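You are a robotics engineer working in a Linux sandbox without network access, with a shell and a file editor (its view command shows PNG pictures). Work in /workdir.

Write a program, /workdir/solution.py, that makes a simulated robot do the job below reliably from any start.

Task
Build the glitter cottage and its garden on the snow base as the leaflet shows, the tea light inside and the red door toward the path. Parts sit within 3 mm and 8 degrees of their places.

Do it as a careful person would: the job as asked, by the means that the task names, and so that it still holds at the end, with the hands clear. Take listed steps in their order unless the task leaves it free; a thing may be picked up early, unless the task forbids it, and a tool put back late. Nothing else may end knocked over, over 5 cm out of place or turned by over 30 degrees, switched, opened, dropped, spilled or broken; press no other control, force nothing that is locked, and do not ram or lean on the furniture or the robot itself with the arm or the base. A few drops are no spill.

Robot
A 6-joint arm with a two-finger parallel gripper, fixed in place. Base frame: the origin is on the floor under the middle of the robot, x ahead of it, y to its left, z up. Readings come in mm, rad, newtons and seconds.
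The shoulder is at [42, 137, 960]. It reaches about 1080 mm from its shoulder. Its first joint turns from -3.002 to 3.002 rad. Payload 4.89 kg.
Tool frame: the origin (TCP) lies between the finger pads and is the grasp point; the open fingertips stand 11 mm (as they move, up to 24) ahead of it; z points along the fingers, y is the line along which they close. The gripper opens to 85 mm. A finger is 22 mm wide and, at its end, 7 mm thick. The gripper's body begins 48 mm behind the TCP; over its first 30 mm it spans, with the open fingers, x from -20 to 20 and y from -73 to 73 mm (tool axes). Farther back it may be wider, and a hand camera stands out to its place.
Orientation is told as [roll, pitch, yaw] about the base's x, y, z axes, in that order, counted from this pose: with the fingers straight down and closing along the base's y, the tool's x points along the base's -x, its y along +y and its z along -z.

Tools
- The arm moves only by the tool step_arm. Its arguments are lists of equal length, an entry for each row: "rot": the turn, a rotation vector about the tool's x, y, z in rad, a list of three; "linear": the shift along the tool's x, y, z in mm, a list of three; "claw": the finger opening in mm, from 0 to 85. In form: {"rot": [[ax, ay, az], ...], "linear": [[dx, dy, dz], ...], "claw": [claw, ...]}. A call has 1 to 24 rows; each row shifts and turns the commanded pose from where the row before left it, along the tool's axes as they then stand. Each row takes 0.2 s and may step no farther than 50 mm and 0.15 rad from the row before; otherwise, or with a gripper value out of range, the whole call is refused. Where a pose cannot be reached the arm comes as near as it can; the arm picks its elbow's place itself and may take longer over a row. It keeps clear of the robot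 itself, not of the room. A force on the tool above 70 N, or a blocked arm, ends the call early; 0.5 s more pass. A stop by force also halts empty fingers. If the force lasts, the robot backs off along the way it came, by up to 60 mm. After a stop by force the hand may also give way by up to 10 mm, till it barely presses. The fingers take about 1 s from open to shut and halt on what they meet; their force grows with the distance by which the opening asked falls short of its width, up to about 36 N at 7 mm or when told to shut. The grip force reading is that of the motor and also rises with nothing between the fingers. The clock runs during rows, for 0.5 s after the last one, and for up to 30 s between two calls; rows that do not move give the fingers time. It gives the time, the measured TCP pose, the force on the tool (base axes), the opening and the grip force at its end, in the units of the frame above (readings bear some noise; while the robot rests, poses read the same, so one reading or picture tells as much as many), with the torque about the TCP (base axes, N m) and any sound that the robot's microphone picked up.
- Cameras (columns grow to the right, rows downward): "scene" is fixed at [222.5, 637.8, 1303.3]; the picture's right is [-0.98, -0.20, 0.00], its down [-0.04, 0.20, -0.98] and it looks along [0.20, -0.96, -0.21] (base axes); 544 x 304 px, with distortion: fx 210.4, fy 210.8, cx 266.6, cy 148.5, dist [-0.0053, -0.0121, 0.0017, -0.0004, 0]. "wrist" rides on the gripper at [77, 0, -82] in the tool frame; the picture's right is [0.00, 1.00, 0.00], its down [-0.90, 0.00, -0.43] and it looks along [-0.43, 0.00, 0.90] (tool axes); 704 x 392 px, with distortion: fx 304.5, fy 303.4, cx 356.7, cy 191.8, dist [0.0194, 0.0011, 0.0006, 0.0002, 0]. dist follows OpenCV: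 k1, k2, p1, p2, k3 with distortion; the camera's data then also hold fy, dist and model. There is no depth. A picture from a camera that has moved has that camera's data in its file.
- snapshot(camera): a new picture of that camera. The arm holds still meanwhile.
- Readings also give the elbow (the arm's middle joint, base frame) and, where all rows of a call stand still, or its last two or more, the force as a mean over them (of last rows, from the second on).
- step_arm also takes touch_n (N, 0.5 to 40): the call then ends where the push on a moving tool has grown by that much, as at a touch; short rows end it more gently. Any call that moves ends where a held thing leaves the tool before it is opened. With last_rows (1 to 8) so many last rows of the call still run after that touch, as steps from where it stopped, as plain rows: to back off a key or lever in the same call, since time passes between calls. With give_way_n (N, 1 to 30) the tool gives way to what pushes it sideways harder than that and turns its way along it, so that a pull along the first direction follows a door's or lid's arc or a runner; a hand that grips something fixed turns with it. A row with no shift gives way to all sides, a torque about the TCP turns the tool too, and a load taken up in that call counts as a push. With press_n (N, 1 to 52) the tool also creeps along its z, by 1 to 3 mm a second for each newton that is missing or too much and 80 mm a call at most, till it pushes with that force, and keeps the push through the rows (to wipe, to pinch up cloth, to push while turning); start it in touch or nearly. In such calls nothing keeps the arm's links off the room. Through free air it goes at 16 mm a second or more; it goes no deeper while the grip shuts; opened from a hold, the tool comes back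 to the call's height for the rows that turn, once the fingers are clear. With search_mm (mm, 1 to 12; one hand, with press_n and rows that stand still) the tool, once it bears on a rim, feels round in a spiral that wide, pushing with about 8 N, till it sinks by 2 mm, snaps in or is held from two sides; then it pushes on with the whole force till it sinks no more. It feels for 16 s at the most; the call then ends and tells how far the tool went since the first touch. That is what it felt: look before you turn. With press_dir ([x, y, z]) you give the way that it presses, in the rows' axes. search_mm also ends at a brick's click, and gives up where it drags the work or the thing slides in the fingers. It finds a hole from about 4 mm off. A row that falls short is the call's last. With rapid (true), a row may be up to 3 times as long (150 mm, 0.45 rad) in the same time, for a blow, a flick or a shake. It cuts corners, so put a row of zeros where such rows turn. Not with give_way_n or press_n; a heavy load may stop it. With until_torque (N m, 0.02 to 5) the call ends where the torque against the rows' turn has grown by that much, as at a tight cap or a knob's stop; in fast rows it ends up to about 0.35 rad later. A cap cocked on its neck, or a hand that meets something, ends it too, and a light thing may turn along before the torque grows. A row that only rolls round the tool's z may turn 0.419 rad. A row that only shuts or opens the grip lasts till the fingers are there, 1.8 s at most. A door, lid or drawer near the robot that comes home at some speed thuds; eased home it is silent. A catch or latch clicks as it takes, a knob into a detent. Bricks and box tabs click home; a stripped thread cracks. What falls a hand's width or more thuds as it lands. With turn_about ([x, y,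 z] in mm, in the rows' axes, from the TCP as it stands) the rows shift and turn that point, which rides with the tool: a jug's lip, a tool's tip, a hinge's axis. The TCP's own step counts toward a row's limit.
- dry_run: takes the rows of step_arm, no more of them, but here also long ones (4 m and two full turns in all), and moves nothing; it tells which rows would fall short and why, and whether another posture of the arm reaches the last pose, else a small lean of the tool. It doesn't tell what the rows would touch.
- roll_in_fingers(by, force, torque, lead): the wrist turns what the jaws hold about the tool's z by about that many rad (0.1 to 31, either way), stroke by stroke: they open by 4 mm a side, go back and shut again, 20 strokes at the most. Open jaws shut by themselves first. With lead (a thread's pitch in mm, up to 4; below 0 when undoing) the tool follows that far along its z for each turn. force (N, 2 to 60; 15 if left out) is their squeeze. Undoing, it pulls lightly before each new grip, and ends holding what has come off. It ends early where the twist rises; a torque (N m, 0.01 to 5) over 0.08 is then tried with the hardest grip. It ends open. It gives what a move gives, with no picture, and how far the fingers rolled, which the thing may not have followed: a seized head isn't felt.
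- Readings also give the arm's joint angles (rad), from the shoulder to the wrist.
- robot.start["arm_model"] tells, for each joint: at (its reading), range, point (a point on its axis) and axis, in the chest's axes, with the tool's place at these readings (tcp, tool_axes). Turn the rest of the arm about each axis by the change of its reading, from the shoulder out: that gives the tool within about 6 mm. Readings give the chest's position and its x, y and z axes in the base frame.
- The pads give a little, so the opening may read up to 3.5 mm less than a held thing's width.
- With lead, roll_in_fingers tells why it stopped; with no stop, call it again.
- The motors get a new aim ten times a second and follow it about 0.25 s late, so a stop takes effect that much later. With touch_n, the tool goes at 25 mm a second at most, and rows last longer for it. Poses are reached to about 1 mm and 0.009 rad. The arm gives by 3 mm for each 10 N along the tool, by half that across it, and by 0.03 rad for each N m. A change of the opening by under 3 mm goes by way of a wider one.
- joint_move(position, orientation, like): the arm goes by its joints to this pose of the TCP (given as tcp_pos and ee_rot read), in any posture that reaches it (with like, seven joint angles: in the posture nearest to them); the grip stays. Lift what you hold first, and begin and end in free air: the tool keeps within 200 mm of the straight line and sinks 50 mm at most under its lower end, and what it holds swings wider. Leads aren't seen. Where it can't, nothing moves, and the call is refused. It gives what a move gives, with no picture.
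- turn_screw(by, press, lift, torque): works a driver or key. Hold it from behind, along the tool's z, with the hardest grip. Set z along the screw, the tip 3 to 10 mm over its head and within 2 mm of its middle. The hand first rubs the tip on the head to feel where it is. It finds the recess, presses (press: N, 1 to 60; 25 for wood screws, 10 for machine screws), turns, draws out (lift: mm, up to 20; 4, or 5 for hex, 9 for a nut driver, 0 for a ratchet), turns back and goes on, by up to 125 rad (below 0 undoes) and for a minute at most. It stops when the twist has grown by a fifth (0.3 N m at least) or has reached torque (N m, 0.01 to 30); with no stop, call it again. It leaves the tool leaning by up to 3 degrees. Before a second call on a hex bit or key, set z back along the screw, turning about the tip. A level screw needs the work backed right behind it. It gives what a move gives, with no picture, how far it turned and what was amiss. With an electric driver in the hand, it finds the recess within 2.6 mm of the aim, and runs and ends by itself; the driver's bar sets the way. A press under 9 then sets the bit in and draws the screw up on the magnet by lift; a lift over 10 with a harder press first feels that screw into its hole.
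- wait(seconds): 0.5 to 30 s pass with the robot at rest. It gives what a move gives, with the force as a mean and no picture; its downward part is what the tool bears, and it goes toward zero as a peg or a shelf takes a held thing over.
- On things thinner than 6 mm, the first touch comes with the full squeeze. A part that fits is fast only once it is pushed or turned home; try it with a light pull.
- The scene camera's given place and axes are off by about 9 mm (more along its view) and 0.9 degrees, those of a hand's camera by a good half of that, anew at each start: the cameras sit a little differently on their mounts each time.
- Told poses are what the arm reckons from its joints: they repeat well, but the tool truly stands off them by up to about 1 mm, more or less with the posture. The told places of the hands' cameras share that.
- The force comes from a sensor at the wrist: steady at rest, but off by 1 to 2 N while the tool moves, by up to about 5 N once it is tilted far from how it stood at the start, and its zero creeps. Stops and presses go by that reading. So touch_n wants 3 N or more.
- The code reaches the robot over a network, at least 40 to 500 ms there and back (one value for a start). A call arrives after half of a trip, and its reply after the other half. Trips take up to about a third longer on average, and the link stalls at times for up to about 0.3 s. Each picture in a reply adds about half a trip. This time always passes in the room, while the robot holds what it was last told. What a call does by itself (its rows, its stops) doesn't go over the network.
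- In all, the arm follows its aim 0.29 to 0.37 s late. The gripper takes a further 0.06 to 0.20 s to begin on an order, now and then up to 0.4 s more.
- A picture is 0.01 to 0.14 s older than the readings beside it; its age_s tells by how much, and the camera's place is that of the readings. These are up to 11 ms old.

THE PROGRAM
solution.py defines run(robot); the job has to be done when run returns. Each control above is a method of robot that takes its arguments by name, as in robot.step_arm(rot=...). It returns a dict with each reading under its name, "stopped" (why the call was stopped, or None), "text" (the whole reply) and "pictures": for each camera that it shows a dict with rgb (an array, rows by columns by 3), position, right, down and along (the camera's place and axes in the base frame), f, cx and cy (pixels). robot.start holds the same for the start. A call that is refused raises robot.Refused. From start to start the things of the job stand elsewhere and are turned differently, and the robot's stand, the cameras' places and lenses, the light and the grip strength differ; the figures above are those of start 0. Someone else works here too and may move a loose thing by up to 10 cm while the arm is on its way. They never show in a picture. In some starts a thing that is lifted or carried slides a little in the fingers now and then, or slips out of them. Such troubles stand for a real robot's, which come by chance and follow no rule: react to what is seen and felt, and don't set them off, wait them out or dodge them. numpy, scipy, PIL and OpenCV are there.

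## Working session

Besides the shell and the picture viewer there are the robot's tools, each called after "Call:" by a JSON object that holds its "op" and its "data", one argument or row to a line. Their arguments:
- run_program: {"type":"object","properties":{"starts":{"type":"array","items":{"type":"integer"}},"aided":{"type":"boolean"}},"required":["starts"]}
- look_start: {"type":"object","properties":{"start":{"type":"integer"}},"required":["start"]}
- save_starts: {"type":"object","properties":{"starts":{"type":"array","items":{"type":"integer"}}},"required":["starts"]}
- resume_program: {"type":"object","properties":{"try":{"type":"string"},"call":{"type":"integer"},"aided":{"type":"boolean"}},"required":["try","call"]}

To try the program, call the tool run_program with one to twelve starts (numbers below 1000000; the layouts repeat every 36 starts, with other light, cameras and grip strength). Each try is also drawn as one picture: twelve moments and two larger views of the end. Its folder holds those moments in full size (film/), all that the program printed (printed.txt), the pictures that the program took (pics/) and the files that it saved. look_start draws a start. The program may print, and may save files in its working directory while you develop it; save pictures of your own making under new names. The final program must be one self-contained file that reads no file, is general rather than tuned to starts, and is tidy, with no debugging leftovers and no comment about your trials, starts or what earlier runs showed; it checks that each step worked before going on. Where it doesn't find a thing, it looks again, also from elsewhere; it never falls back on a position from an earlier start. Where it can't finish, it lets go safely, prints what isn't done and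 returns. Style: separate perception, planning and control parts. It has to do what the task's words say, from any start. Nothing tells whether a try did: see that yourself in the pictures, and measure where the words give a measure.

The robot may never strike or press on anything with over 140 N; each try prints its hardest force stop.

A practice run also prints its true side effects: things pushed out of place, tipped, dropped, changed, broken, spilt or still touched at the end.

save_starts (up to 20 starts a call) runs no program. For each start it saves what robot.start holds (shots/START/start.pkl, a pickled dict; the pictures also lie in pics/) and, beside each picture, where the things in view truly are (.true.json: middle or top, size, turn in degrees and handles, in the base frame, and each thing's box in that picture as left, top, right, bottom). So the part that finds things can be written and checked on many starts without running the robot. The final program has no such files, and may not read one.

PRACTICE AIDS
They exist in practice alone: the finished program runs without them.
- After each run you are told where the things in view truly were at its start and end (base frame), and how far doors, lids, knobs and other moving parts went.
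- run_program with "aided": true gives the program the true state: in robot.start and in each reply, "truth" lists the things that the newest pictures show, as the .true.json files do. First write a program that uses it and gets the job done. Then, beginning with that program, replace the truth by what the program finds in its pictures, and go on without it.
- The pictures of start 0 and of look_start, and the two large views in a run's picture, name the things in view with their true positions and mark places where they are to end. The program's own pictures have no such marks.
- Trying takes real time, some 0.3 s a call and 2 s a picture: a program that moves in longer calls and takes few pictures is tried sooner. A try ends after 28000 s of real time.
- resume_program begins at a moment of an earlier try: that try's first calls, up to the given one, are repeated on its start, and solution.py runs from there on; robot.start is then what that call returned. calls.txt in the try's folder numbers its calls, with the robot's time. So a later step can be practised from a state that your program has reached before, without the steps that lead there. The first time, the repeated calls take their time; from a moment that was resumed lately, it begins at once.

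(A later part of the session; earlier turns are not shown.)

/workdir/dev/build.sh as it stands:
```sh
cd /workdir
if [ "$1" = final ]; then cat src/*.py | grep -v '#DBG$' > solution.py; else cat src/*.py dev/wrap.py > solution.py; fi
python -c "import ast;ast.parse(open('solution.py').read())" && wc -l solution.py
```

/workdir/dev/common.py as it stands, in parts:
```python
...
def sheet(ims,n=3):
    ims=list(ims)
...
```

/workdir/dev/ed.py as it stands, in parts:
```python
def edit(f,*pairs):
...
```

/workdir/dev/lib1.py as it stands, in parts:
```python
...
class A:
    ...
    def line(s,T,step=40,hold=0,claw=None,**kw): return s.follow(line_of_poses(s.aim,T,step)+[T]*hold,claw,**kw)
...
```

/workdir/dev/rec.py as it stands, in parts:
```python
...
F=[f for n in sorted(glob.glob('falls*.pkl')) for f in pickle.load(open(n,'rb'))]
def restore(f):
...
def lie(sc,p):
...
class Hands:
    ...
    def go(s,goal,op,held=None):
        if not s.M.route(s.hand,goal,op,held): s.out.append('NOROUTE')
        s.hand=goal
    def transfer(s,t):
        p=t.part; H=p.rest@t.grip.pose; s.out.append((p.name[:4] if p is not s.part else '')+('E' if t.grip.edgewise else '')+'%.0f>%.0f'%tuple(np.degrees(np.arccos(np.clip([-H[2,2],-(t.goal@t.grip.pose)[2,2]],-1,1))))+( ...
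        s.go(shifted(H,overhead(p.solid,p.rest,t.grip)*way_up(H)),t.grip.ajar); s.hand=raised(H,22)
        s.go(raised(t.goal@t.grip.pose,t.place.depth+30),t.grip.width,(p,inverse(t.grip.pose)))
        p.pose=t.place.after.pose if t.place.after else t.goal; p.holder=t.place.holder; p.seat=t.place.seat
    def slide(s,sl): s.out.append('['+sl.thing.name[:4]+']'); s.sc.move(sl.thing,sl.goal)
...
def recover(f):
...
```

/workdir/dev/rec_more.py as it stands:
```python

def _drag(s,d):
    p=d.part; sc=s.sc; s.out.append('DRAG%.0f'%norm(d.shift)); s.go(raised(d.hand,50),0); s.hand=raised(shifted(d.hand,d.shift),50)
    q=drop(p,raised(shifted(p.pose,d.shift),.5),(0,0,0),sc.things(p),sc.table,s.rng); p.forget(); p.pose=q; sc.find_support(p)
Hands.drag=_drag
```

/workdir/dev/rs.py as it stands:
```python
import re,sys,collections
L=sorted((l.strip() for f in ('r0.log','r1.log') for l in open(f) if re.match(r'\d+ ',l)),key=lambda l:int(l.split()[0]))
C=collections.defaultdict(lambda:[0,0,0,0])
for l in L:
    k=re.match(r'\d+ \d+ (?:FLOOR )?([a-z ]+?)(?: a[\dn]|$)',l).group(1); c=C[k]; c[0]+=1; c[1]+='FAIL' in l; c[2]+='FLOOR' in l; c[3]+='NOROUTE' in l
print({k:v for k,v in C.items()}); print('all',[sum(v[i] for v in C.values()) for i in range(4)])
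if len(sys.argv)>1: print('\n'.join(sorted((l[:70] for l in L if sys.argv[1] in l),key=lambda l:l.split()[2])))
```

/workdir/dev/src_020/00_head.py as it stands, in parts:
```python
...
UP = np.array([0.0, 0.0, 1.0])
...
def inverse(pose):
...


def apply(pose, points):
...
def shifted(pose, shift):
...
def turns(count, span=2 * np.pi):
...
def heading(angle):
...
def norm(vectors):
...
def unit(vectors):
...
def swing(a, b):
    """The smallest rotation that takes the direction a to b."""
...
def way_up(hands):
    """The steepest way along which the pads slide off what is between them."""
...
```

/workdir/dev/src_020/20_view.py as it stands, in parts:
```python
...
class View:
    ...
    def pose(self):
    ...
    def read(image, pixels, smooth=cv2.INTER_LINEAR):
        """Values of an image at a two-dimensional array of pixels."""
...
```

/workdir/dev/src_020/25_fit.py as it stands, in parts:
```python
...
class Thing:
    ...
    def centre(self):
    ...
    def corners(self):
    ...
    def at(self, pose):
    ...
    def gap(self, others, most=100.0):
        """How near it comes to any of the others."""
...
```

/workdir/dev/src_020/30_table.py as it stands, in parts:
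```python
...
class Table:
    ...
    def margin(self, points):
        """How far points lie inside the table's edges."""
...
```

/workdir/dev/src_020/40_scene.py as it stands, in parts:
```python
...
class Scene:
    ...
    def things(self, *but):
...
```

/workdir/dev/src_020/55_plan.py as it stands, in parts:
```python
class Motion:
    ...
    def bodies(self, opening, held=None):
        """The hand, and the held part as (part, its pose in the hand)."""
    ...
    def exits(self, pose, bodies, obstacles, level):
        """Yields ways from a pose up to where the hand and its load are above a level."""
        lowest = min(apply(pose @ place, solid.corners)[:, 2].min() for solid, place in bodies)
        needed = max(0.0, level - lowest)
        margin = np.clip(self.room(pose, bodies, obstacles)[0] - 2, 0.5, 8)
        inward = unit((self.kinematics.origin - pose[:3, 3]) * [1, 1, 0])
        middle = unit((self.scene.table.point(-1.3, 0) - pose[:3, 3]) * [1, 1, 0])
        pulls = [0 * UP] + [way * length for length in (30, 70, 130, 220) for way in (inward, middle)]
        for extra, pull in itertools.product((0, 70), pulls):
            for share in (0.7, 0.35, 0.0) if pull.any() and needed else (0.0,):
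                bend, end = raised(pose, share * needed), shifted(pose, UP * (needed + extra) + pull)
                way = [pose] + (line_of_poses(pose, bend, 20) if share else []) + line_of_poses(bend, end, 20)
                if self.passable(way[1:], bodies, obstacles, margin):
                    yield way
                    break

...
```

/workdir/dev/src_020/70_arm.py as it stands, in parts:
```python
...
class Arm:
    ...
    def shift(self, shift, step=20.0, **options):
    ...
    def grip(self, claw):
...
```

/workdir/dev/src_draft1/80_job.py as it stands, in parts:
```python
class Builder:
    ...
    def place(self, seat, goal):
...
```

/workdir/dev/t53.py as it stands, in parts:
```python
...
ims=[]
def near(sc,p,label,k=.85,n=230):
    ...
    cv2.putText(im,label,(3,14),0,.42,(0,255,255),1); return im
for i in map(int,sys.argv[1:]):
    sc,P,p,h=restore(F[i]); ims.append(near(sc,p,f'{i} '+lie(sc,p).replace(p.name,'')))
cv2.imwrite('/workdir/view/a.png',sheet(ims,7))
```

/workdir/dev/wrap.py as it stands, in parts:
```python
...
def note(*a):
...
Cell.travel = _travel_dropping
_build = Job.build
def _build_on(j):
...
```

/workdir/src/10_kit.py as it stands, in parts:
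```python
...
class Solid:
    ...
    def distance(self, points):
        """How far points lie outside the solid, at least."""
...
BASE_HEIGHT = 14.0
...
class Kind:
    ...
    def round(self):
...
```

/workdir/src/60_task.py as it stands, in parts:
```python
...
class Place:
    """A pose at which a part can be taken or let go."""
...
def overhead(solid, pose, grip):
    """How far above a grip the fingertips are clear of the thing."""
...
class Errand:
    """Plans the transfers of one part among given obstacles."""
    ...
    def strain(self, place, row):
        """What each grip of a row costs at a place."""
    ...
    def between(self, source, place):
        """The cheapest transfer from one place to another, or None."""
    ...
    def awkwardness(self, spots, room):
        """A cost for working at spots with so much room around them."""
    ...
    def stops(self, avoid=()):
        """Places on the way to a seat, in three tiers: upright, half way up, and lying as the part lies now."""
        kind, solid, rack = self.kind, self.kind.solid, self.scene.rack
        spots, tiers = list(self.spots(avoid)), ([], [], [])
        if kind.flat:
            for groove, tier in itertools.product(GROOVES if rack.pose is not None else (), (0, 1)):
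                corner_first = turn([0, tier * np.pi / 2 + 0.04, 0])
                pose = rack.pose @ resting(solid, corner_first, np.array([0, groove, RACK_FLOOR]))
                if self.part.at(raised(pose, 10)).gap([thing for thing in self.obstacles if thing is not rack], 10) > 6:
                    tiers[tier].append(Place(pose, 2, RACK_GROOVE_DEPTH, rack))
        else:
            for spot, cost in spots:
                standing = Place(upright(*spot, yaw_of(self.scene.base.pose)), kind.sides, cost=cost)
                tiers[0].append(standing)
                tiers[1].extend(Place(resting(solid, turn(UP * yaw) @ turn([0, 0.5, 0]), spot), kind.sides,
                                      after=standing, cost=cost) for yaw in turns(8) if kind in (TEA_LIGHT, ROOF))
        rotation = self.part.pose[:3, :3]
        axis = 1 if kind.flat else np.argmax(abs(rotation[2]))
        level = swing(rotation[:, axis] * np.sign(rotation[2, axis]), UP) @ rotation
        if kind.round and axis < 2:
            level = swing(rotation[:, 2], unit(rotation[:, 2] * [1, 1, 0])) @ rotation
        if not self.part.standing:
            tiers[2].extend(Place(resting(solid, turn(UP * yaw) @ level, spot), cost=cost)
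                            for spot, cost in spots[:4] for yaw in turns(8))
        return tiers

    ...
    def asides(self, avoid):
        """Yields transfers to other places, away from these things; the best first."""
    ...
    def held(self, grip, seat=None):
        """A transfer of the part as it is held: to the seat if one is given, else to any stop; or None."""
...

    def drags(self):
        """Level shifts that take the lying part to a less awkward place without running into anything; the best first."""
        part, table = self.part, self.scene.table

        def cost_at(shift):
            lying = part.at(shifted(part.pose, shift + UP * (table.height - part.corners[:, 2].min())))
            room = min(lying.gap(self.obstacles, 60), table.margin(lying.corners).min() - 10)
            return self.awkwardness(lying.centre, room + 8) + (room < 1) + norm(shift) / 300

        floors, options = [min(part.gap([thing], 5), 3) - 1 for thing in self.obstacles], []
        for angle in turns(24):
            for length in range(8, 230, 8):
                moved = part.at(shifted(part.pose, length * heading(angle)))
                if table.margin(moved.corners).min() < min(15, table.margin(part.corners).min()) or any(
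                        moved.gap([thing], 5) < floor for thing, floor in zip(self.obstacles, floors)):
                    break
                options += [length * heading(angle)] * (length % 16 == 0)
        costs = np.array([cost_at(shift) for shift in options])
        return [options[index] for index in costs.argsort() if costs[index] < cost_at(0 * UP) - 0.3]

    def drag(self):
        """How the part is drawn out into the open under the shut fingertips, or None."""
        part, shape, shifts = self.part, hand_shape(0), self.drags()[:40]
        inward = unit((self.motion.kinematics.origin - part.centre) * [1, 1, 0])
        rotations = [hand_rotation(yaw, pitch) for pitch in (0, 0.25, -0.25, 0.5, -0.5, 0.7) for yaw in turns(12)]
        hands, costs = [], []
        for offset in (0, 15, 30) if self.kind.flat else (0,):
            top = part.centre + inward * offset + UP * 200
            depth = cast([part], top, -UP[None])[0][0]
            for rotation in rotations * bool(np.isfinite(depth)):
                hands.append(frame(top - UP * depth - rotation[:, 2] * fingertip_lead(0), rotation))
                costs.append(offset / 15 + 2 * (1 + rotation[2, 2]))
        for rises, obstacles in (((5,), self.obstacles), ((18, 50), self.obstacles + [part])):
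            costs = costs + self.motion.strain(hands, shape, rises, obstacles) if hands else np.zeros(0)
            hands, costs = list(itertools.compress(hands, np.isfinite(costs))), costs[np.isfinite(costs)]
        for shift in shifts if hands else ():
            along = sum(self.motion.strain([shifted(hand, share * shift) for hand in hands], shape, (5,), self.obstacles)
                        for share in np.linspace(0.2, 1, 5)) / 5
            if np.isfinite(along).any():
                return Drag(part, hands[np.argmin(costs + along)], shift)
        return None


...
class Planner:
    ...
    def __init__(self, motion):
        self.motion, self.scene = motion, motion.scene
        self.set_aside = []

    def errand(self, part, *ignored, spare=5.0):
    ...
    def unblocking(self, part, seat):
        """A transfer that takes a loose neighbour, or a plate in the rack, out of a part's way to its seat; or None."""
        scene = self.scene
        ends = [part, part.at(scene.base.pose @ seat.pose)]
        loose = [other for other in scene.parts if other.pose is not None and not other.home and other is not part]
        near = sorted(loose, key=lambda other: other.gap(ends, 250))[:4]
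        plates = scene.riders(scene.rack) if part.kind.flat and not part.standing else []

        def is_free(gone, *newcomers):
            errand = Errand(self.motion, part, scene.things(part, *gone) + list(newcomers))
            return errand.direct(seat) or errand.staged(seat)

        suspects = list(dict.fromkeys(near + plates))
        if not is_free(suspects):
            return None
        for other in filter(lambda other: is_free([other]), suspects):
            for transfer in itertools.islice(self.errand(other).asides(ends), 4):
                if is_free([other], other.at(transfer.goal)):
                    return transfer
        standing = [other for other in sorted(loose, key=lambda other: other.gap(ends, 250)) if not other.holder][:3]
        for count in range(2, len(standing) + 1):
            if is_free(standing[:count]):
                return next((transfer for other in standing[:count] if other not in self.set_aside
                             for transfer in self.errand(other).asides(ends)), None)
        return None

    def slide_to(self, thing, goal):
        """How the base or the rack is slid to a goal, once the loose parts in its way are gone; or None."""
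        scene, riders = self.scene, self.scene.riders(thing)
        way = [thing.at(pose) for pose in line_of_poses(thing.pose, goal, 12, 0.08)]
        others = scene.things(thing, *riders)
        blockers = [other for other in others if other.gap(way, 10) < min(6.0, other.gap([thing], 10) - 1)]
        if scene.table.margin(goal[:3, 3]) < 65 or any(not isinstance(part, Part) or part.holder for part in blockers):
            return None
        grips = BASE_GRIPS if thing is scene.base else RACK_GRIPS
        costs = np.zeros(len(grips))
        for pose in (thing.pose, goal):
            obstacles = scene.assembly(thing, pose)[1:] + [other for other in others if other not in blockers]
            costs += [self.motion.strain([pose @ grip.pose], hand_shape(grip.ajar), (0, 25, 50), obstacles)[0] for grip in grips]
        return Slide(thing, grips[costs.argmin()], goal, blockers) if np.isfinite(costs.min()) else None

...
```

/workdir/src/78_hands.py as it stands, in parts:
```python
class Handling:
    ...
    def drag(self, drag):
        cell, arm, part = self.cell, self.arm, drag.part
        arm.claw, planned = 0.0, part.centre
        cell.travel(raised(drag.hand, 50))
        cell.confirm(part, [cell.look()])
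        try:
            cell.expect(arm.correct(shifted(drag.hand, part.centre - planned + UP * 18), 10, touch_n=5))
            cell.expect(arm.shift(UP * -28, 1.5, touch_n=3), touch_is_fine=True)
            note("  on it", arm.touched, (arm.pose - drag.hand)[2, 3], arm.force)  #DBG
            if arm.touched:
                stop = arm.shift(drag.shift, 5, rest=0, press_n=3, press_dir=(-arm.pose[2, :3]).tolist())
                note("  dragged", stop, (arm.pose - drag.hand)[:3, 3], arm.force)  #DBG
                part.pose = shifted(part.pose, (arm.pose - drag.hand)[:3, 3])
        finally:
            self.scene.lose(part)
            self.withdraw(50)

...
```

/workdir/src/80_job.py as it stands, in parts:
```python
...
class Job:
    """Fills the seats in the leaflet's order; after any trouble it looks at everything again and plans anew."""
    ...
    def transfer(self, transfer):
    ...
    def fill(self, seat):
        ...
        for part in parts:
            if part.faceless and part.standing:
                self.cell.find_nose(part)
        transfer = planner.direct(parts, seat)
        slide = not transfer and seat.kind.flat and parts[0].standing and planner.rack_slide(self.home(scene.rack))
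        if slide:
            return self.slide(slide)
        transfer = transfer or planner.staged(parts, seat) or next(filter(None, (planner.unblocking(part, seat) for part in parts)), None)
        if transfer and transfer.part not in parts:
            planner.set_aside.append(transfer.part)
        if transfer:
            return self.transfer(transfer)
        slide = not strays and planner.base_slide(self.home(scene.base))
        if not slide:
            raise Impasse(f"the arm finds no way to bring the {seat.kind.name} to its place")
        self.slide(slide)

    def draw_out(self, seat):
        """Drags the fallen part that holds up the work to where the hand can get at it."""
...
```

```bash
cd /workdir/dev; cat > t56.py <<'E'
from rec import *
exec(open('t53.py').read().split('for i in map')[0].split('\n',1)[1])
for i in map(int,sys.argv[1:]):
    f=F[i]; sc,P,p,h=restore(f); e=P.errand(p); D=e.drags(); d=e.drag(); print(i,len(D),[tuple(x[:2].round().astype(int).tolist()) for x in D[:4]],d and d.shift.round())
    im=near(sc,p,f'{i} '+lie(sc,p).replace(p.name,''),.75,380)
    for x in D[:40]: cv2.circle(im,(int(190-x[1]*.75),int(190-x[0]*.75)),2,(255,0,255),-1)
    if d: cv2.line(im,(190,190),(int(190-d.shift[1]*.75),int(190-d.shift[0]*.75)),(0,255,255),2)
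    u=unit(np.array([60,0])-p.centre[:2])*40; cv2.arrowedLine(im,(50,330),(int(50-u[1]),int(330-u[0])),(255,255,255),2)
    ims.append(im)
cv2.imwrite('/workdir/view/a.png',sheet(ims,4))
E
timeout 500 python t56.py 133 59 28 56 190 231 162 203 217 218 368 258
```

```text
133 14 [(-62, -17), (-46, -12), (-31, -8), (-77, -21)] [-62. -17.   0.]
59 66 [(31, -8), (28, -16), (48, 0), (32, 0)] [31. -8.  0.]
28 9 [(-16, -28), (-12, -46), (-17, -62), (-8, -31)] [-16. -28.   0.]
56 4 [(96, 0), (80, 0), (112, 0), (128, 0)] [96.  0.  0.]
190 10 [(28, 16), (23, 23), (31, 8), (14, 8)] [28. 16.  0.]
231 1 [(-4, 15)] [-4. 15.  0.]
162 0 [] None
203 0 [] None
217 0 [] None
218 0 [] None
368 0 [] None
258 1 [(25, 93)] None
```

View /workdir/view/a.png

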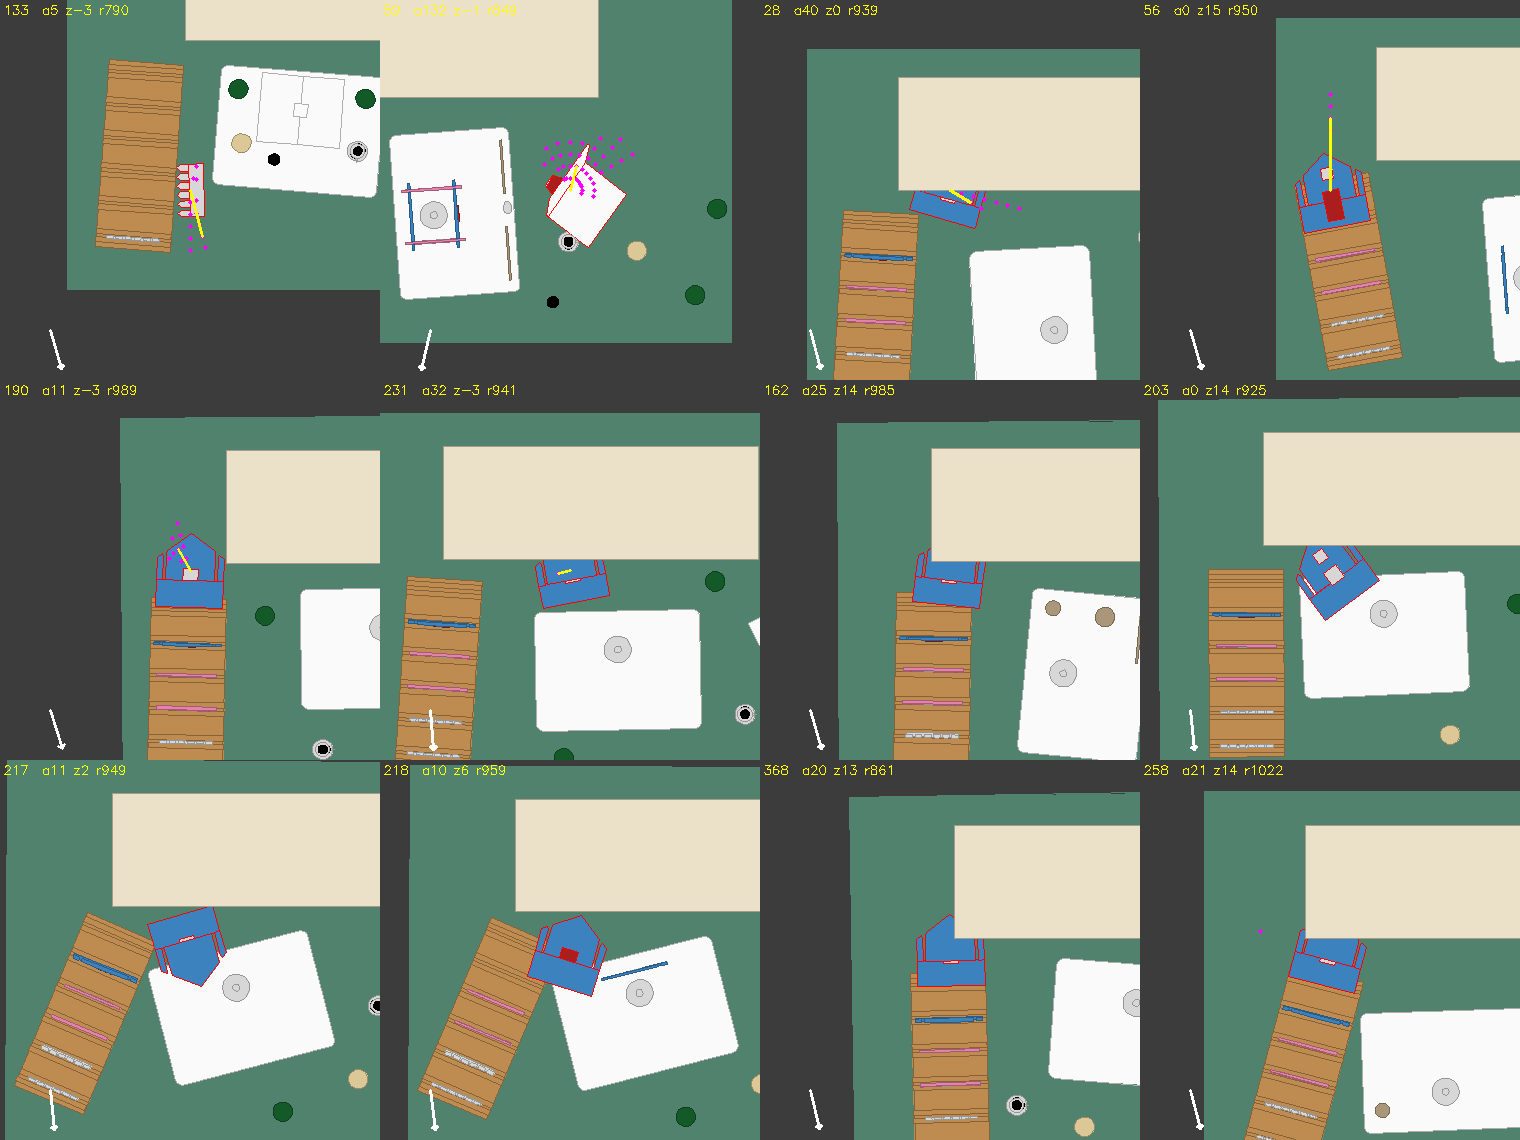

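```bash
cd /workdir/dev; cat > e.py <<'E'
from ed import *
between('60_task.py','    def drags(self)','    def drag(self)','''    def drags(self):
        """Shifts, level or up a gentle ramp, that take the lying part freely to a less awkward place; the best first."""
        part, scene, table = self.part, self.scene, self.scene.table
        least_gaps = [min(part.gap([thing], 5), 3) - 1 for thing in self.obstacles]
        least_margin = min(15, table.margin(part.corners).min())

        def is_free(shift):
            moved = part.at(shifted(part.pose, shift))
            return table.margin(moved.corners).min() >= least_margin and all(
                moved.gap([thing], 5) >= least for thing, least in zip(self.obstacles, least_gaps))

        def cost_at(shift):
            on_base = self.kind.flat and scene.base.solid.distance(apply(inverse(scene.base.pose), (
                part.centre + shift) * [1, 1, 0] + UP * (table.height + 5))) < 0
            floor = scene.base.pose[2, 3] if on_base else table.height
            lying = part.at(shifted(part.pose, shift + UP * (floor - part.corners[:, 2].min() - shift[2])))
            others = [thing for thing in self.obstacles if not (on_base and thing is scene.base)]
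            room = min(lying.gap(others, 60), table.margin(lying.corners).min() - 10)
            far = norm((lying.centre - self.motion.kinematics.origin)[:2])
            return self.awkwardness(lying.centre, room + 8) + (room < 1) + norm(shift) / 300 + max(far - 900, 0) / 20

        options = []
        for angle in turns(24):
            shift = 0 * UP
            for step in range(28):
                ahead = (shift + 8 * heading(angle) + UP * rise for rise in (0, 1.5, 3) if shift[2] + rise < BASE_HEIGHT + 4)
                shift = next(filter(is_free, ahead), None)
                if shift is None:
                    break
                options += [shift] * (step % 2)
        costs, present = np.array([cost_at(shift) for shift in options]), cost_at(0 * UP)
        return [options[index] for index in costs.argsort() if costs[index] < present - 0.3]

''')
edit('78_hands.py','arm.shift(drag.shift, 5, rest=0,','arm.shift(drag.shift * [1, 1, 0], 5, rest=0,')
E
python e.py; cd ..; sh dev/build.sh; cd dev
export OMP_NUM_THREADS=1
(timeout 560 python rec.py '[133,59,94,268,56,218,287,28]' > r0.log 2>&1 &
timeout 560 python rec.py '[162,190,203,217,231,258,368,382]' > r1.log 2>&1; wait); cat r0.log r1.log | cut -c1-150
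```

```text
3045 solution.py
133 9 fence a5 z-3 r790 15s DRAG64 DRAG16 FAIL
59 4 roof a132 z-1 r849 6s DRAG32 FAIL
94 6 fence a5 z10 r797 6s DRAG144 FAIL
268 19 snowman a99 z-3 r888 6s DRAG32 FAIL
56 4 door gable a0 z15 r950 15s DRAG80 fenc60>32R E49>35T E20>70R 52>40S
218 16 door gable a10 z6 r959 4s DRAG32 FAIL
287 21 door gable a44 z15 r793 4s DRAG64 E0>0T E45>46R 62>30S
28 2 window gable a40 z0 r939 8s DRAG64 DRAG16 FAIL
162 12 window gable a25 z14 r985 8s DRAG192 E0>0T E45>46R 62>30S
190 14 window gable a11 z-3 r989 14s DRAG48 E53>55Tb3 E0>0T E55>36R 52>40S
203 15 window gable a0 z14 r925 4s DRAG16 FAIL
217 16 window gable a11 z2 r949 6s DRAG16 DRAG17 DRAG145 E45>46R 62>30S
231 17 window gable a32 z-3 r941 5s DRAG16 FAIL
258 19 window gable a21 z14 r1022 4s DRAG192 E0>0T E45>46R 62>30S
368 27 window gable a20 z13 r861 5s DRAG160 E0>0T E45>46R 62>30S
382 28 window gable a31 z14 r979 12s E31>0Tb6 E20>20T E45>46R 62>30S
```

```bash
cd /workdir/dev; cat > t57.py <<'E'
import rec
from rec import *
exec(open('t53.py').read().split('for i in map')[0].split('\n',1)[1])
r0=rec.restore; K=[]
def rr(f):
    x=r0(f); K[:]=x; return x
rec.restore=rr
for i in map(int,sys.argv[1:]):
    t=recover(F[i]); sc,P,p,h=K; e=P.errand(p); here=Place(p.rest)
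    n=sum(np.isfinite(e.strain(here,row)+np.array([g.cost for g in row])).any() for row in p.kind.rows)
    print(i,t,'|',lie(sc,p),'take',n,[len(t) for t in e.stops()],flush=True)
    ims.append(near(sc,p,f'{i} '+lie(sc,p).replace(p.name,''),.75,380))
cv2.imwrite('/workdir/view/a.png',sheet(ims,4))
E
timeout 500 python t57.py 133 94 59 268 218 203 28 231
```

```text
133 fence a5 z-3 r790 16s DRAG64 DRAG16 FAIL | fence a5 z-3 r726 take 0 [5, 5, 32]
94 fence a5 z10 r797 7s DRAG144 FAIL | fence a5 z-3 r765 take 0 [6, 6, 32]
59 roof a132 z-1 r849 6s DRAG32 FAIL | roof a126 z-1 r870 take 0 [1, 8, 8]
268 snowman a99 z-3 r888 6s DRAG32 FAIL | snowman a99 z-4 r857 take 0 [8, 0, 32]
218 door gable a10 z6 r959 4s DRAG32 FAIL | door gable a0 z14 r929 take 0 [2, 2, 24]
203 window gable a0 z14 r925 4s DRAG16 FAIL | window gable a0 z14 r910 take 0 [1, 1, 32]
28 window gable a40 z0 r939 8s DRAG64 DRAG16 FAIL | window gable a25 z0 r903 take 0 [1, 1, 32]
231 window gable a32 z-3 r941 6s DRAG16 FAIL | window gable a29 z-3 r939 take 0 [1, 1, 32]
```

View /workdir/view/a.png

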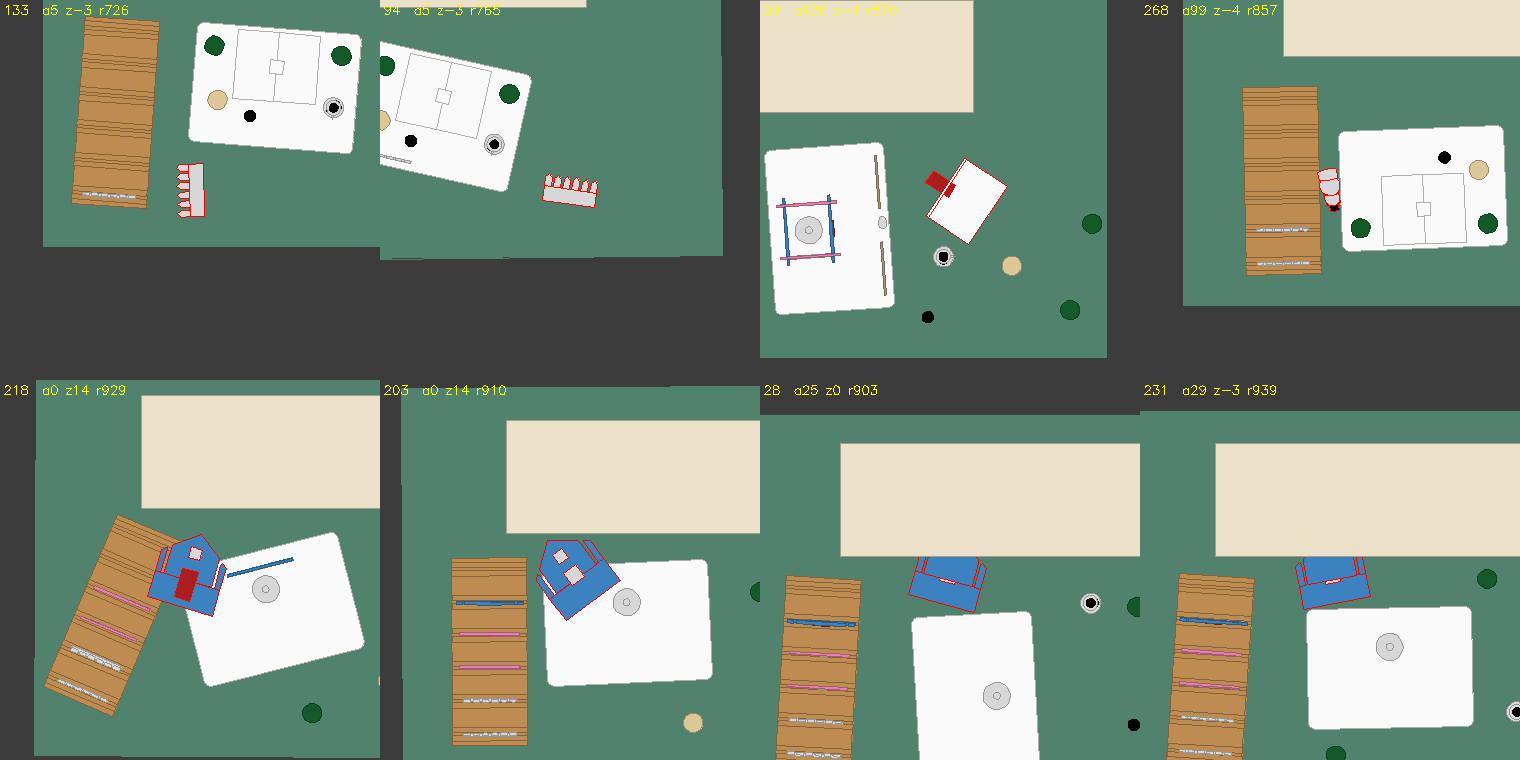

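```bash
cd /workdir/dev; cat > e.py <<'E'
from ed import *
between('60_task.py','''        rotation = self.part.pose[:3, :3]
        axis = 1''','''        if not self.part.standing:
            tiers[2]''','''        level = self.part.pose[:3, :3]
        if kind.flat or kind.round and abs(level[2, 2]) > 0.7:
            axis = level[:, 1 if kind.flat else 2]
            level = swing(axis * np.sign(axis[2]), UP) @ level
        elif kind.round:
            level = swing(level[:, 2], unit(level[:, 2] * [1, 1, 0])) @ level
''')
s=open('wrap.py').read()
s=s.replace('_build = Job.build','''_FORCE_DRAG = 0; _dragged = set(); _fill = Job.fill
def _fill_dragging(j, seat):
    lying = [p for p in j.scene.parts if p.pose is not None and not p.holder and not p.standing and p not in _dragged]
    if lying and _FORCE_DRAG:
        _dragged.update(lying)
        try: return j.draw_out(seat)
        except Impasse: note("no forced drag")
    return _fill(j, seat)
Job.fill = _fill_dragging
_build = Job.build''')
open('wrap.py','w').write(s)
E
python e.py; cd ..; sh dev/build.sh; cd dev
export OMP_NUM_THREADS=1
(timeout 1500 python rec.py 'range(0,500,2)' > r0.log 2>&1 &
timeout 1500 python rec.py 'range(1,500,2)' > r1.log 2>&1; wait); python rs.py FAIL
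```

```text
3055 solution.py
Still running in the background as job /tmp/bash_jobs.1000/fd66c2401aa5 (pid 9057).
```

```bash
cd /workdir/dev; ls /tmp/bash_jobs.1000/fd66c2401aa5; cat /tmp/bash_jobs.1000/fd66c2401aa5/stdout; wc -l r0.log r1.log; pgrep -af rec.py
```

```text
pid
rc
stderr
stdout
waiter
3055 solution.py
{'tea light': [41, 1, 0, 0], 'window gable': [36, 3, 0, 0], 'door gable': [36, 1, 0, 1], 'side wall': [73, 0, 0, 1], 'roof': [36, 1, 0, 4], 'green tree': [75, 0, 1, 1], 'cream tree': [37, 0, 0, 1], 'lantern': [36, 0, 0, 0], 'snowman': [43, 1, 0, 0], 'fence': [72, 2, 0, 3]}
all [485, 9, 1, 11]
218 16 door gable a10 z6 r959 4s DRAG32 FAIL
94 6 fence a5 z10 r797 7s DRAG144 FAIL
133 9 fence a5 z-3 r790 13s DRAG64 DRAG16 FAIL
59 4 roof a132 z-1 r849 6s DRAG32 FAIL
268 19 snowman a99 z-3 r888 6s DRAG32 FAIL
229 17 tea light a0 z0 r1060 22s lant10>10Tb6 roof20>20Tb6 FAIL
28 2 window gable a40 z0 r939 8s DRAG64 DRAG16 FAIL
203 15 window gable a0 z14 r925 4s DRAG16 FAIL
231 17 window gable a32 z-3 r941 6s DRAG16 FAIL
  243 r0.log
  242 r1.log
  485 total
```

```bash
cd /workdir/dev; grep -h '^229 ' b0.log b1.log r0.log r1.log; grep -h NOROUTE r0.log r1.log | cut -c1-130; grep -h DRAG r0.log r1.log | wc -l; cat r0.log r1.log | awk '{for(i=1;i<=NF;i++) if($i ~ /^[0-9]+s$/){t=$i+0; if(t>25) print}}' | cut -c1-140
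```

```text
229 17 tea light a0 z0 r1060 7s 45>45Tb9 0>0S
229 17 tea light a0 z0 r1060 22s lant10>10Tb6 roof20>20Tb6 FAIL
8 0 green tree a104 z0 r688 7s 24>10T NOROUTE 40>50T 10>10S
38 2 fence a11 z13 r790 6s E31>20T NOROUTE E35>55R 2>0S
130 9 cream tree a104 z15 r839 6s 6>20T NOROUTE 30>60T 10>10S
174 12 fence a18 z-3 r769 6s E50>35Tb3 NOROUTE E45>45R 2>0S
260 19 side wall a0 z14 r802 2s E35>55R NOROUTE 2>0S
290 21 roof a23 z7 r732 1s 23>0S NOROUTE
19 1 roof a37 z0 r753 1s 27>10S NOROUTE
163 12 door gable a56 z0 r777 3s fenc0>2R NOROUTE 54>52R 2>0S
181 13 roof a40 z14 r740 1s 30>10S NOROUTE
255 18 fence a11 z14 r754 7s E31>20T NOROUTE E35>55R 62>28R 2>0S
425 31 roof a29 z0 r771 1s 51>50S NOROUTE
21
334 24 green tree a104 z0 r779 42s lant10>10T crea30>30T snow10>10T lant10>10T 26>40T 31>60T 10>10S
```

```bash
cd /workdir/dev; cat > e.py <<'E'
from ed import *
between('60_task.py','''        suspects = list(dict.fromkeys''','    def slide_to(self','''        def clearing(others, choice):
            """The first of the transfers that set the others aside, if the part's way is free after the last."""
            transfers, newcomers = [], []
            for other in others:
                errand = Errand(self.motion, other, scene.things(*others[:len(transfers) + 1]) + newcomers)
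                transfers += itertools.islice(errand.asides(ends), choice, choice + 1)
                if len(transfers) == len(newcomers):
                    return None
                newcomers.append(other.at(transfers[-1].goal))
            return transfers[0] if is_free(others, *newcomers) else None

        suspects = list(dict.fromkeys(near + plates))
        groups = [[other] for other in suspects] + [near[:count] for count in range(2, len(near) + 1)]
        transfers = (clearing(group, choice) for group in groups if is_free(group) for choice in range(4 if len(group) == 1 else 1))
        return next(filter(None, transfers), None) if suspects and is_free(suspects) else None

''')
edit('60_task.py','''        self.set_aside = []
''','')
edit('80_job.py','''        if transfer and transfer.part not in parts:
            planner.set_aside.append(transfer.part)
''','')
s=open('rec.py').read()
s=s.replace("s.out.append('NOROUTE')","s.out.append('NOROUTE'+('L' if held else 'e')+'%d%d'%tuple(bool(next(s.M.exits(q,s.M.bodies(op,held),s.sc.things(*([held[0]] if held else [])),s.sc.table.height+152),None)) for q in (s.hand,goal)))")
s=s.replace("p.pose=t.place.after.pose if","s.hand=shifted(t.goal@t.grip.pose,way_up(t.goal@t.grip.pose)*max(t.place.depth+30,overhead(p.solid,t.goal,t.grip)))\n        p.pose=t.place.after.pose if")
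open('rec.py','w').write(s)
E
python e.py; cd ..; sh dev/build.sh; cd dev; export OMP_NUM_THREADS=1
(timeout 560 python rec.py '[229,290,19,181,425,8,130,38,260,163,174,255]' > x0.log 2>&1 &
timeout 560 python rec.py '[334,348,238,111,204,436,288,2,56]' > x1.log 2>&1; wait); cat x0.log x1.log | cut -c1-150
```

```text
3054 solution.py
229 17 tea light a0 z0 r1060 10s 45>45Tb9 0>0S
290 21 roof a23 z7 r732 1s 23>0S NOROUTEL01
19 1 roof a37 z0 r753 1s 27>10S NOROUTEL01
181 13 roof a40 z14 r740 1s 30>10S NOROUTEL01
425 31 roof a29 z0 r771 1s 51>50S NOROUTEL01
8 0 green tree a104 z0 r688 6s 24>10T NOROUTEL01 40>50T 10>10S
130 9 cream tree a104 z15 r839 5s 6>20T NOROUTEL01 30>60T 10>10S
38 2 fence a11 z13 r790 6s E31>20T NOROUTEL01 E35>55R 2>0S
260 19 side wall a0 z14 r802 3s E35>55R NOROUTEL01 2>0S
163 12 door gable a56 z0 r777 3s fenc0>2R NOROUTEL01 54>52R 2>0S
174 12 fence a18 z-3 r769 5s E50>35Tb3 NOROUTEL01 E45>45R 2>0S
255 18 fence a11 z14 r754 7s E31>20T NOROUTEL01 E35>55R 62>28R 2>0S
334 24 green tree a104 z0 r779 74s DRAG144 4>10T 31>60T 10>10S
348 25 cream tree a104 z0 r940 22s snow40>40Tb6 26>40T 31>60T 10>10S
238 17 cream tree a104 z0 r765 14s lant10>10T 6>20T 41>50T 10>10S
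111 8 door gable a14 z14 r843 6s E29>35Tb6 side20>22R E35>56R 62>32R 2>0S
204 15 door gable a23 z6 r891 9s sideE35>35Rb6 E24>20Tb6 E55>36R 52>42R 2>0S
436 32 side wall a23 z-3 r893 10s side0>2R E18>35T E45>45R 62>32R side2>0S 2>0S
288 21 side wall a15 z0 r676 5s crea0>0T E35>20T E35>55R 2>0S
2 0 window gable a27 z14 r918 8s lant0>0T E37>20T E45>46R 62>30S
56 4 door gable a0 z15 r950 17s DRAG80 fenc60>32R E49>35T E20>70R 52>40S
```

```bash
cd /workdir/dev; cat > e.py <<'E'
from ed import *
edit('55_plan.py','''        for extra, pull in itertools.product((0, 70), pulls):
''','''        sidesteps = [length * heading(angle) for length in (0, 25, 60) for angle in turns(8 if length else 1)]
        for extra, pull, margin in [*itertools.product((0, 70), pulls, [margin]), *itertools.product([0], sidesteps, (margin, 0))]:
''')
E
python e.py; cd ..; sh dev/build.sh; cd dev; export OMP_NUM_THREADS=1
(timeout 560 python rec.py '[290,19,181,425,8,130]' > x0.log 2>&1 &
timeout 560 python rec.py '[38,260,163,174,255]' > x1.log 2>&1; wait); cat x0.log x1.log | cut -c1-150;  timeout 200 python t53.py 290 19 181 425 8 130 38 260 163 174 255
```

```text
3055 solution.py
290 21 roof a23 z7 r732 3s 23>0S
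19 1 roof a37 z0 r753 3s 27>10S NOROUTEL01
181 13 roof a40 z14 r740 2s 30>10S NOROUTEL01
425 31 roof a29 z0 r771 2s 51>50S
8 0 green tree a104 z0 r688 5s 24>10T 40>50T 10>10S
130 9 cream tree a104 z15 r839 6s 6>20T 30>60T 10>10S
38 2 fence a11 z13 r790 6s E31>20T E35>55R 2>0S
260 19 side wall a0 z14 r802 3s E35>55R 2>0S
163 12 door gable a56 z0 r777 5s fenc0>2R NOROUTEL01 54>52R 2>0S
174 12 fence a18 z-3 r769 4s E50>35Tb3 E45>45R 2>0S
255 18 fence a11 z14 r754 7s E31>20T E35>55R 62>28R 2>0S
```

View /workdir/view/a.png

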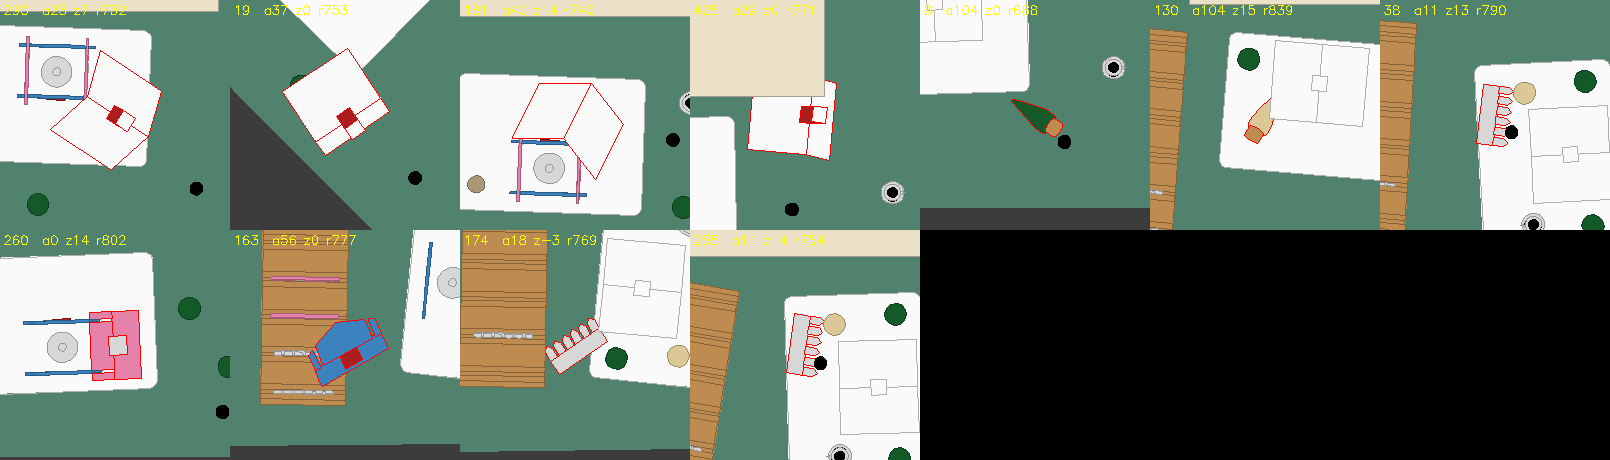

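```bash
cd /workdir; sed -i 's/^_DROP = [0-9.]*/_DROP = 0.3/; s/^_FORCE_DRAG = 0/_FORCE_DRAG = 1/; s/^_SEED = .*/_SEED = 1/' dev/wrap.py; sh dev/build.sh; python -c "import ast;ast.parse(open('solution.py').read())"; grep -n '^_DROP\|^_FORCE\|^_SEED' solution.py
```

```text
3055 solution.py
3013:_DROP = 0.3; _dropped = set(); _skip = set(); _rng = []
3026:_FORCE_DRAG = 1; _dragged = set(); _fill = Job.fill
3047:_SEED = 1
```

Call:
{"op": "run_program", "data": {
  "starts": [1,5,10,19],
  "aided": true
}}

```text
start 1: the program ran to its end; ended at 1025 s after 496 calls; force stops 0; side effects: none; picture: runs/021_start1/film.png
truly, at the start (base frame, mm): snow base middle [581.0, -663.0, 757.0], turned -135.0 degrees; door gable middle [798.0, -502.0, 805.0], turned -128.0 degrees; window gable middle [836.0, -531.0, 805.0], turned -128.0 degrees; side wall middle [731.0, -450.0, 784.0], turned -128.0 degrees; picket fence middle [661.0, -396.0, 773.0], turned -128.0 degrees; side wall middle [766.0, -477.0, 784.0], turned -128.0 degrees; picket fence middle [696.0, -423.0, 773.0], turned -128.0 degrees; snowy roof middle [387.0, -902.0, 785.0], turned -121.0 degrees; battery tea light middle [490.0, -858.0, 767.0], turned 63.0 degrees; green brush tree middle [250.0, -804.0, 783.0], turned 58.0 degrees; green brush tree middle [433.0, -621.0, 783.0], turned -153.0 degrees; cream brush tree middle [390.0, -663.0, 783.0], turned 19.0 degrees; toy snowman middle [666.0, -527.0, 777.0], turned 145.0 degrees; toy lantern post middle [324.0, -755.0, 782.0], turned -121.0 degrees
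truly, at the end (base frame, mm): snow base middle [581.0, -663.0, 757.0], turned -135.0 degrees; door gable middle [579.0, -661.0, 804.0], turned -135.0 degrees; side wall middle [626.0, -658.0, 793.0], turned -45.0 degrees; picket fence middle [492.0, -657.0, 772.0], turned 46.0 degrees; side wall middle [577.0, -708.0, 793.0], turned -45.0 degrees; picket fence middle [573.0, -575.0, 772.0], turned 46.0 degrees; snowy roof middle [601.0, -683.0, 847.0], turned -135.0 degrees; green brush tree middle [556.0, -759.0, 790.0], turned -145.0 degrees; green brush tree middle [676.0, -638.0, 790.0], turned -178.0 degrees; cream brush tree middle [618.0, -594.0, 790.0], turned -26.0 degrees; toy snowman middle [510.0, -706.0, 784.0], turned -155.0 degrees; toy lantern post middle [574.0, -614.0, 789.0], turned -95.0 degrees; cottage leaflet middle [742.0, -826.0, 883.0], turned -135.0 degrees
cpu 70

start 5: the program ran to its end; ended at 919 s after 454 calls; force stops 0; side effects: none; picture: runs/021_start5/film.png
truly, at the start (base frame, mm): snow base middle [758.0, -150.0, 757.0], turned -85.0 degrees; door gable middle [763.0, 128.0, 805.0], turned -92.0 degrees; window gable middle [810.0, 126.0, 805.0], turned -92.0 degrees; side wall middle [678.0, 132.0, 784.0], turned -92.0 degrees; picket fence middle [589.0, 135.0, 773.0], turned -92.0 degrees; side wall middle [722.0, 130.0, 784.0], turned -92.0 degrees; picket fence middle [633.0, 134.0, 773.0], turned -92.0 degrees; snowy roof middle [788.0, -422.0, 785.0], turned -83.0 degrees; battery tea light middle [744.0, 12.0, 767.0], turned -44.0 degrees; green brush tree middle [611.0, -14.0, 783.0], turned 117.0 degrees; green brush tree middle [607.0, -267.0, 783.0], turned 71.0 degrees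; cream brush tree middle [619.0, -91.0, 783.0], turned -90.0 degrees; toy snowman middle [609.0, -421.0, 777.0], turned -31.0 degrees; toy lantern post middle [579.0, -223.0, 782.0], turned -82.0 degrees; cottage leaflet middle [959.0, -110.0, 883.0], turned -90.0 degrees; slotted drying rack middle [699.0, 131.0, 758.0], turned -92.0 degrees
truly, at the end (base frame, mm): snow base middle [758.0, -149.0, 757.0], turned -84.0 degrees; door gable middle [756.0, -150.0, 804.0], turned -85.0 degrees; side wall middle [783.0, -111.0, 793.0], turned 6.0 degrees; picket fence middle [696.0, -213.0, 772.0], turned -84.0 degrees; side wall middle [790.0, -182.0, 793.0], turned -174.0 degrees; picket fence middle [685.0, -98.0, 772.0], turned -84.0 degrees; snowy roof middle [787.0, -146.0, 847.0], turned 96.0 degrees; green brush tree middle [800.0, -60.0, 790.0], turned 74.0 degrees; green brush tree middle [817.0, -229.0, 790.0], turned 56.0 degrees; cream brush tree middle [729.0, -76.0, 790.0], turned -144.0 degrees; toy snowman middle [746.0, -231.0, 784.0], turned -169.0 degrees; toy lantern post middle [716.0, -123.0, 789.0], turned -56.0 degrees; cottage leaflet middle [959.0, -110.0, 883.0], turned -90.0 degrees; slotted drying rack middle [699.0, 131.0, 758.0], turned -92.0 degrees
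cpu 80

start 10: the program ran to its end; ended at 2508 s after 1052 calls; force stops 0; side effects: none; picture: runs/021_start10/film.png
truly, at the start (base frame, mm): snow base middle [473.0, -665.0, 757.0], turned -138.0 degrees; door gable middle [627.0, -539.0, 805.0], turned -130.0 degrees; window gable middle [664.0, -570.0, 805.0], turned -130.0 degrees; side wall middle [562.0, -485.0, 784.0], turned -130.0 degrees; picket fence middle [494.0, -428.0, 773.0], turned -130.0 degrees; side wall middle [596.0, -513.0, 784.0], turned -130.0 degrees; picket fence middle [528.0, -456.0, 773.0], turned -130.0 degrees; snowy roof middle [268.0, -884.0, 785.0], turned -80.0 degrees; battery tea light middle [275.0, -714.0, 767.0], turned -129.0 degrees; green brush tree middle [377.0, -803.0, 783.0], turned 140.0 degrees; green brush tree middle [410.0, -515.0, 783.0], turned 95.0 degrees; cream brush tree middle [144.0, -766.0, 783.0], turned 46.0 degrees; toy snowman middle [141.0, -837.0, 777.0], turned -117.0 degrees; toy lantern post middle [205.0, -705.0, 782.0], turned -108.0 degrees
truly, at the end (base frame, mm): snow base middle [472.0, -664.0, 757.0], turned -138.0 degrees; door gable middle [470.0, -662.0, 804.0], turned -138.0 degrees; side wall middle [516.0, -661.0, 793.0], turned -47.0 degrees; picket fence middle [469.0, -574.0, 772.0], turned 42.0 degrees; side wall middle [465.0, -708.0, 793.0], turned -48.0 degrees; picket fence middle [383.0, -653.0, 772.0], turned 43.0 degrees; snowy roof middle [491.0, -685.0, 847.0], turned -138.0 degrees; green brush tree middle [442.0, -758.0, 790.0], turned -153.0 degrees; green brush tree middle [568.0, -644.0, 790.0], turned 18.0 degrees; cream brush tree middle [512.0, -598.0, 790.0], turned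 -82.0 degrees; toy snowman middle [123.0, -890.0, 763.0], turned -150.0 degrees; toy lantern post middle [467.0, -614.0, 789.0], turned -75.0 degrees; cottage leaflet middle [614.0, -819.0, 883.0], turned -135.0 degrees; slotted drying rack middle [577.0, -498.0, 758.0], turned -129.0 degrees
SKIP snowman the arm finds no way to bring the snowman to its place
cpu 307

start 19: the program ran to its end; ended at 1207 s after 514 calls; force stops 0; side effects: none; picture: runs/021_start19/film.png
truly, at the start (base frame, mm): snow base middle [886.0, 114.0, 757.0], turned 92.0 degrees; door gable middle [960.0, 304.0, 805.0], turned -89.0 degrees; window gable middle [1007.0, 305.0, 805.0], turned -89.0 degrees; side wall middle [875.0, 302.0, 784.0], turned -89.0 degrees; picket fence middle [786.0, 300.0, 773.0], turned -89.0 degrees; side wall middle [919.0, 303.0, 784.0], turned -89.0 degrees; picket fence middle [830.0, 301.0, 773.0], turned -89.0 degrees; snowy roof middle [977.0, -144.0, 785.0], turned 90.0 degrees; battery tea light middle [1018.0, 22.0, 767.0], turned -103.0 degrees; green brush tree middle [904.0, -37.0, 783.0], turned -68.0 degrees; green brush tree middle [835.0, -82.0, 783.0], turned -116.0 degrees; cream brush tree middle [802.0, -224.0, 783.0], turned -159.0 degrees; toy snowman middle [877.0, -182.0, 777.0], turned 3.0 degrees; toy lantern post middle [782.0, -75.0, 782.0], turned -104.0 degrees
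truly, at the end (base frame, mm): snow base middle [887.0, 115.0, 757.0], turned 92.0 degrees; window gable middle [828.0, 113.0, 804.0], turned -88.0 degrees; side wall middle [860.0, 79.0, 793.0], turned 2.0 degrees; picket fence middle [957.0, 60.0, 772.0], turned -88.0 degrees; side wall middle [857.0, 148.0, 793.0], turned -178.0 degrees; picket fence middle [953.0, 175.0, 772.0], turned 92.0 degrees; snowy roof middle [859.0, 114.0, 847.0], turned 92.0 degrees; green brush tree middle [840.0, 28.0, 790.0], turned 23.0 degrees; green brush tree middle [834.0, 198.0, 790.0], turned -34.0 degrees; cream brush tree middle [912.0, 40.0, 790.0], turned 32.0 degrees; toy snowman middle [904.0, 196.0, 784.0], turned -85.0 degrees; toy lantern post middle [928.0, 86.0, 789.0], turned 177.0 degrees; slotted drying rack middle [898.0, 303.0, 758.0], turned -89.0 degrees; cottage leaflet middle [1159.0, 90.0, 883.0], turned -90.0 degrees
cpu 91
```

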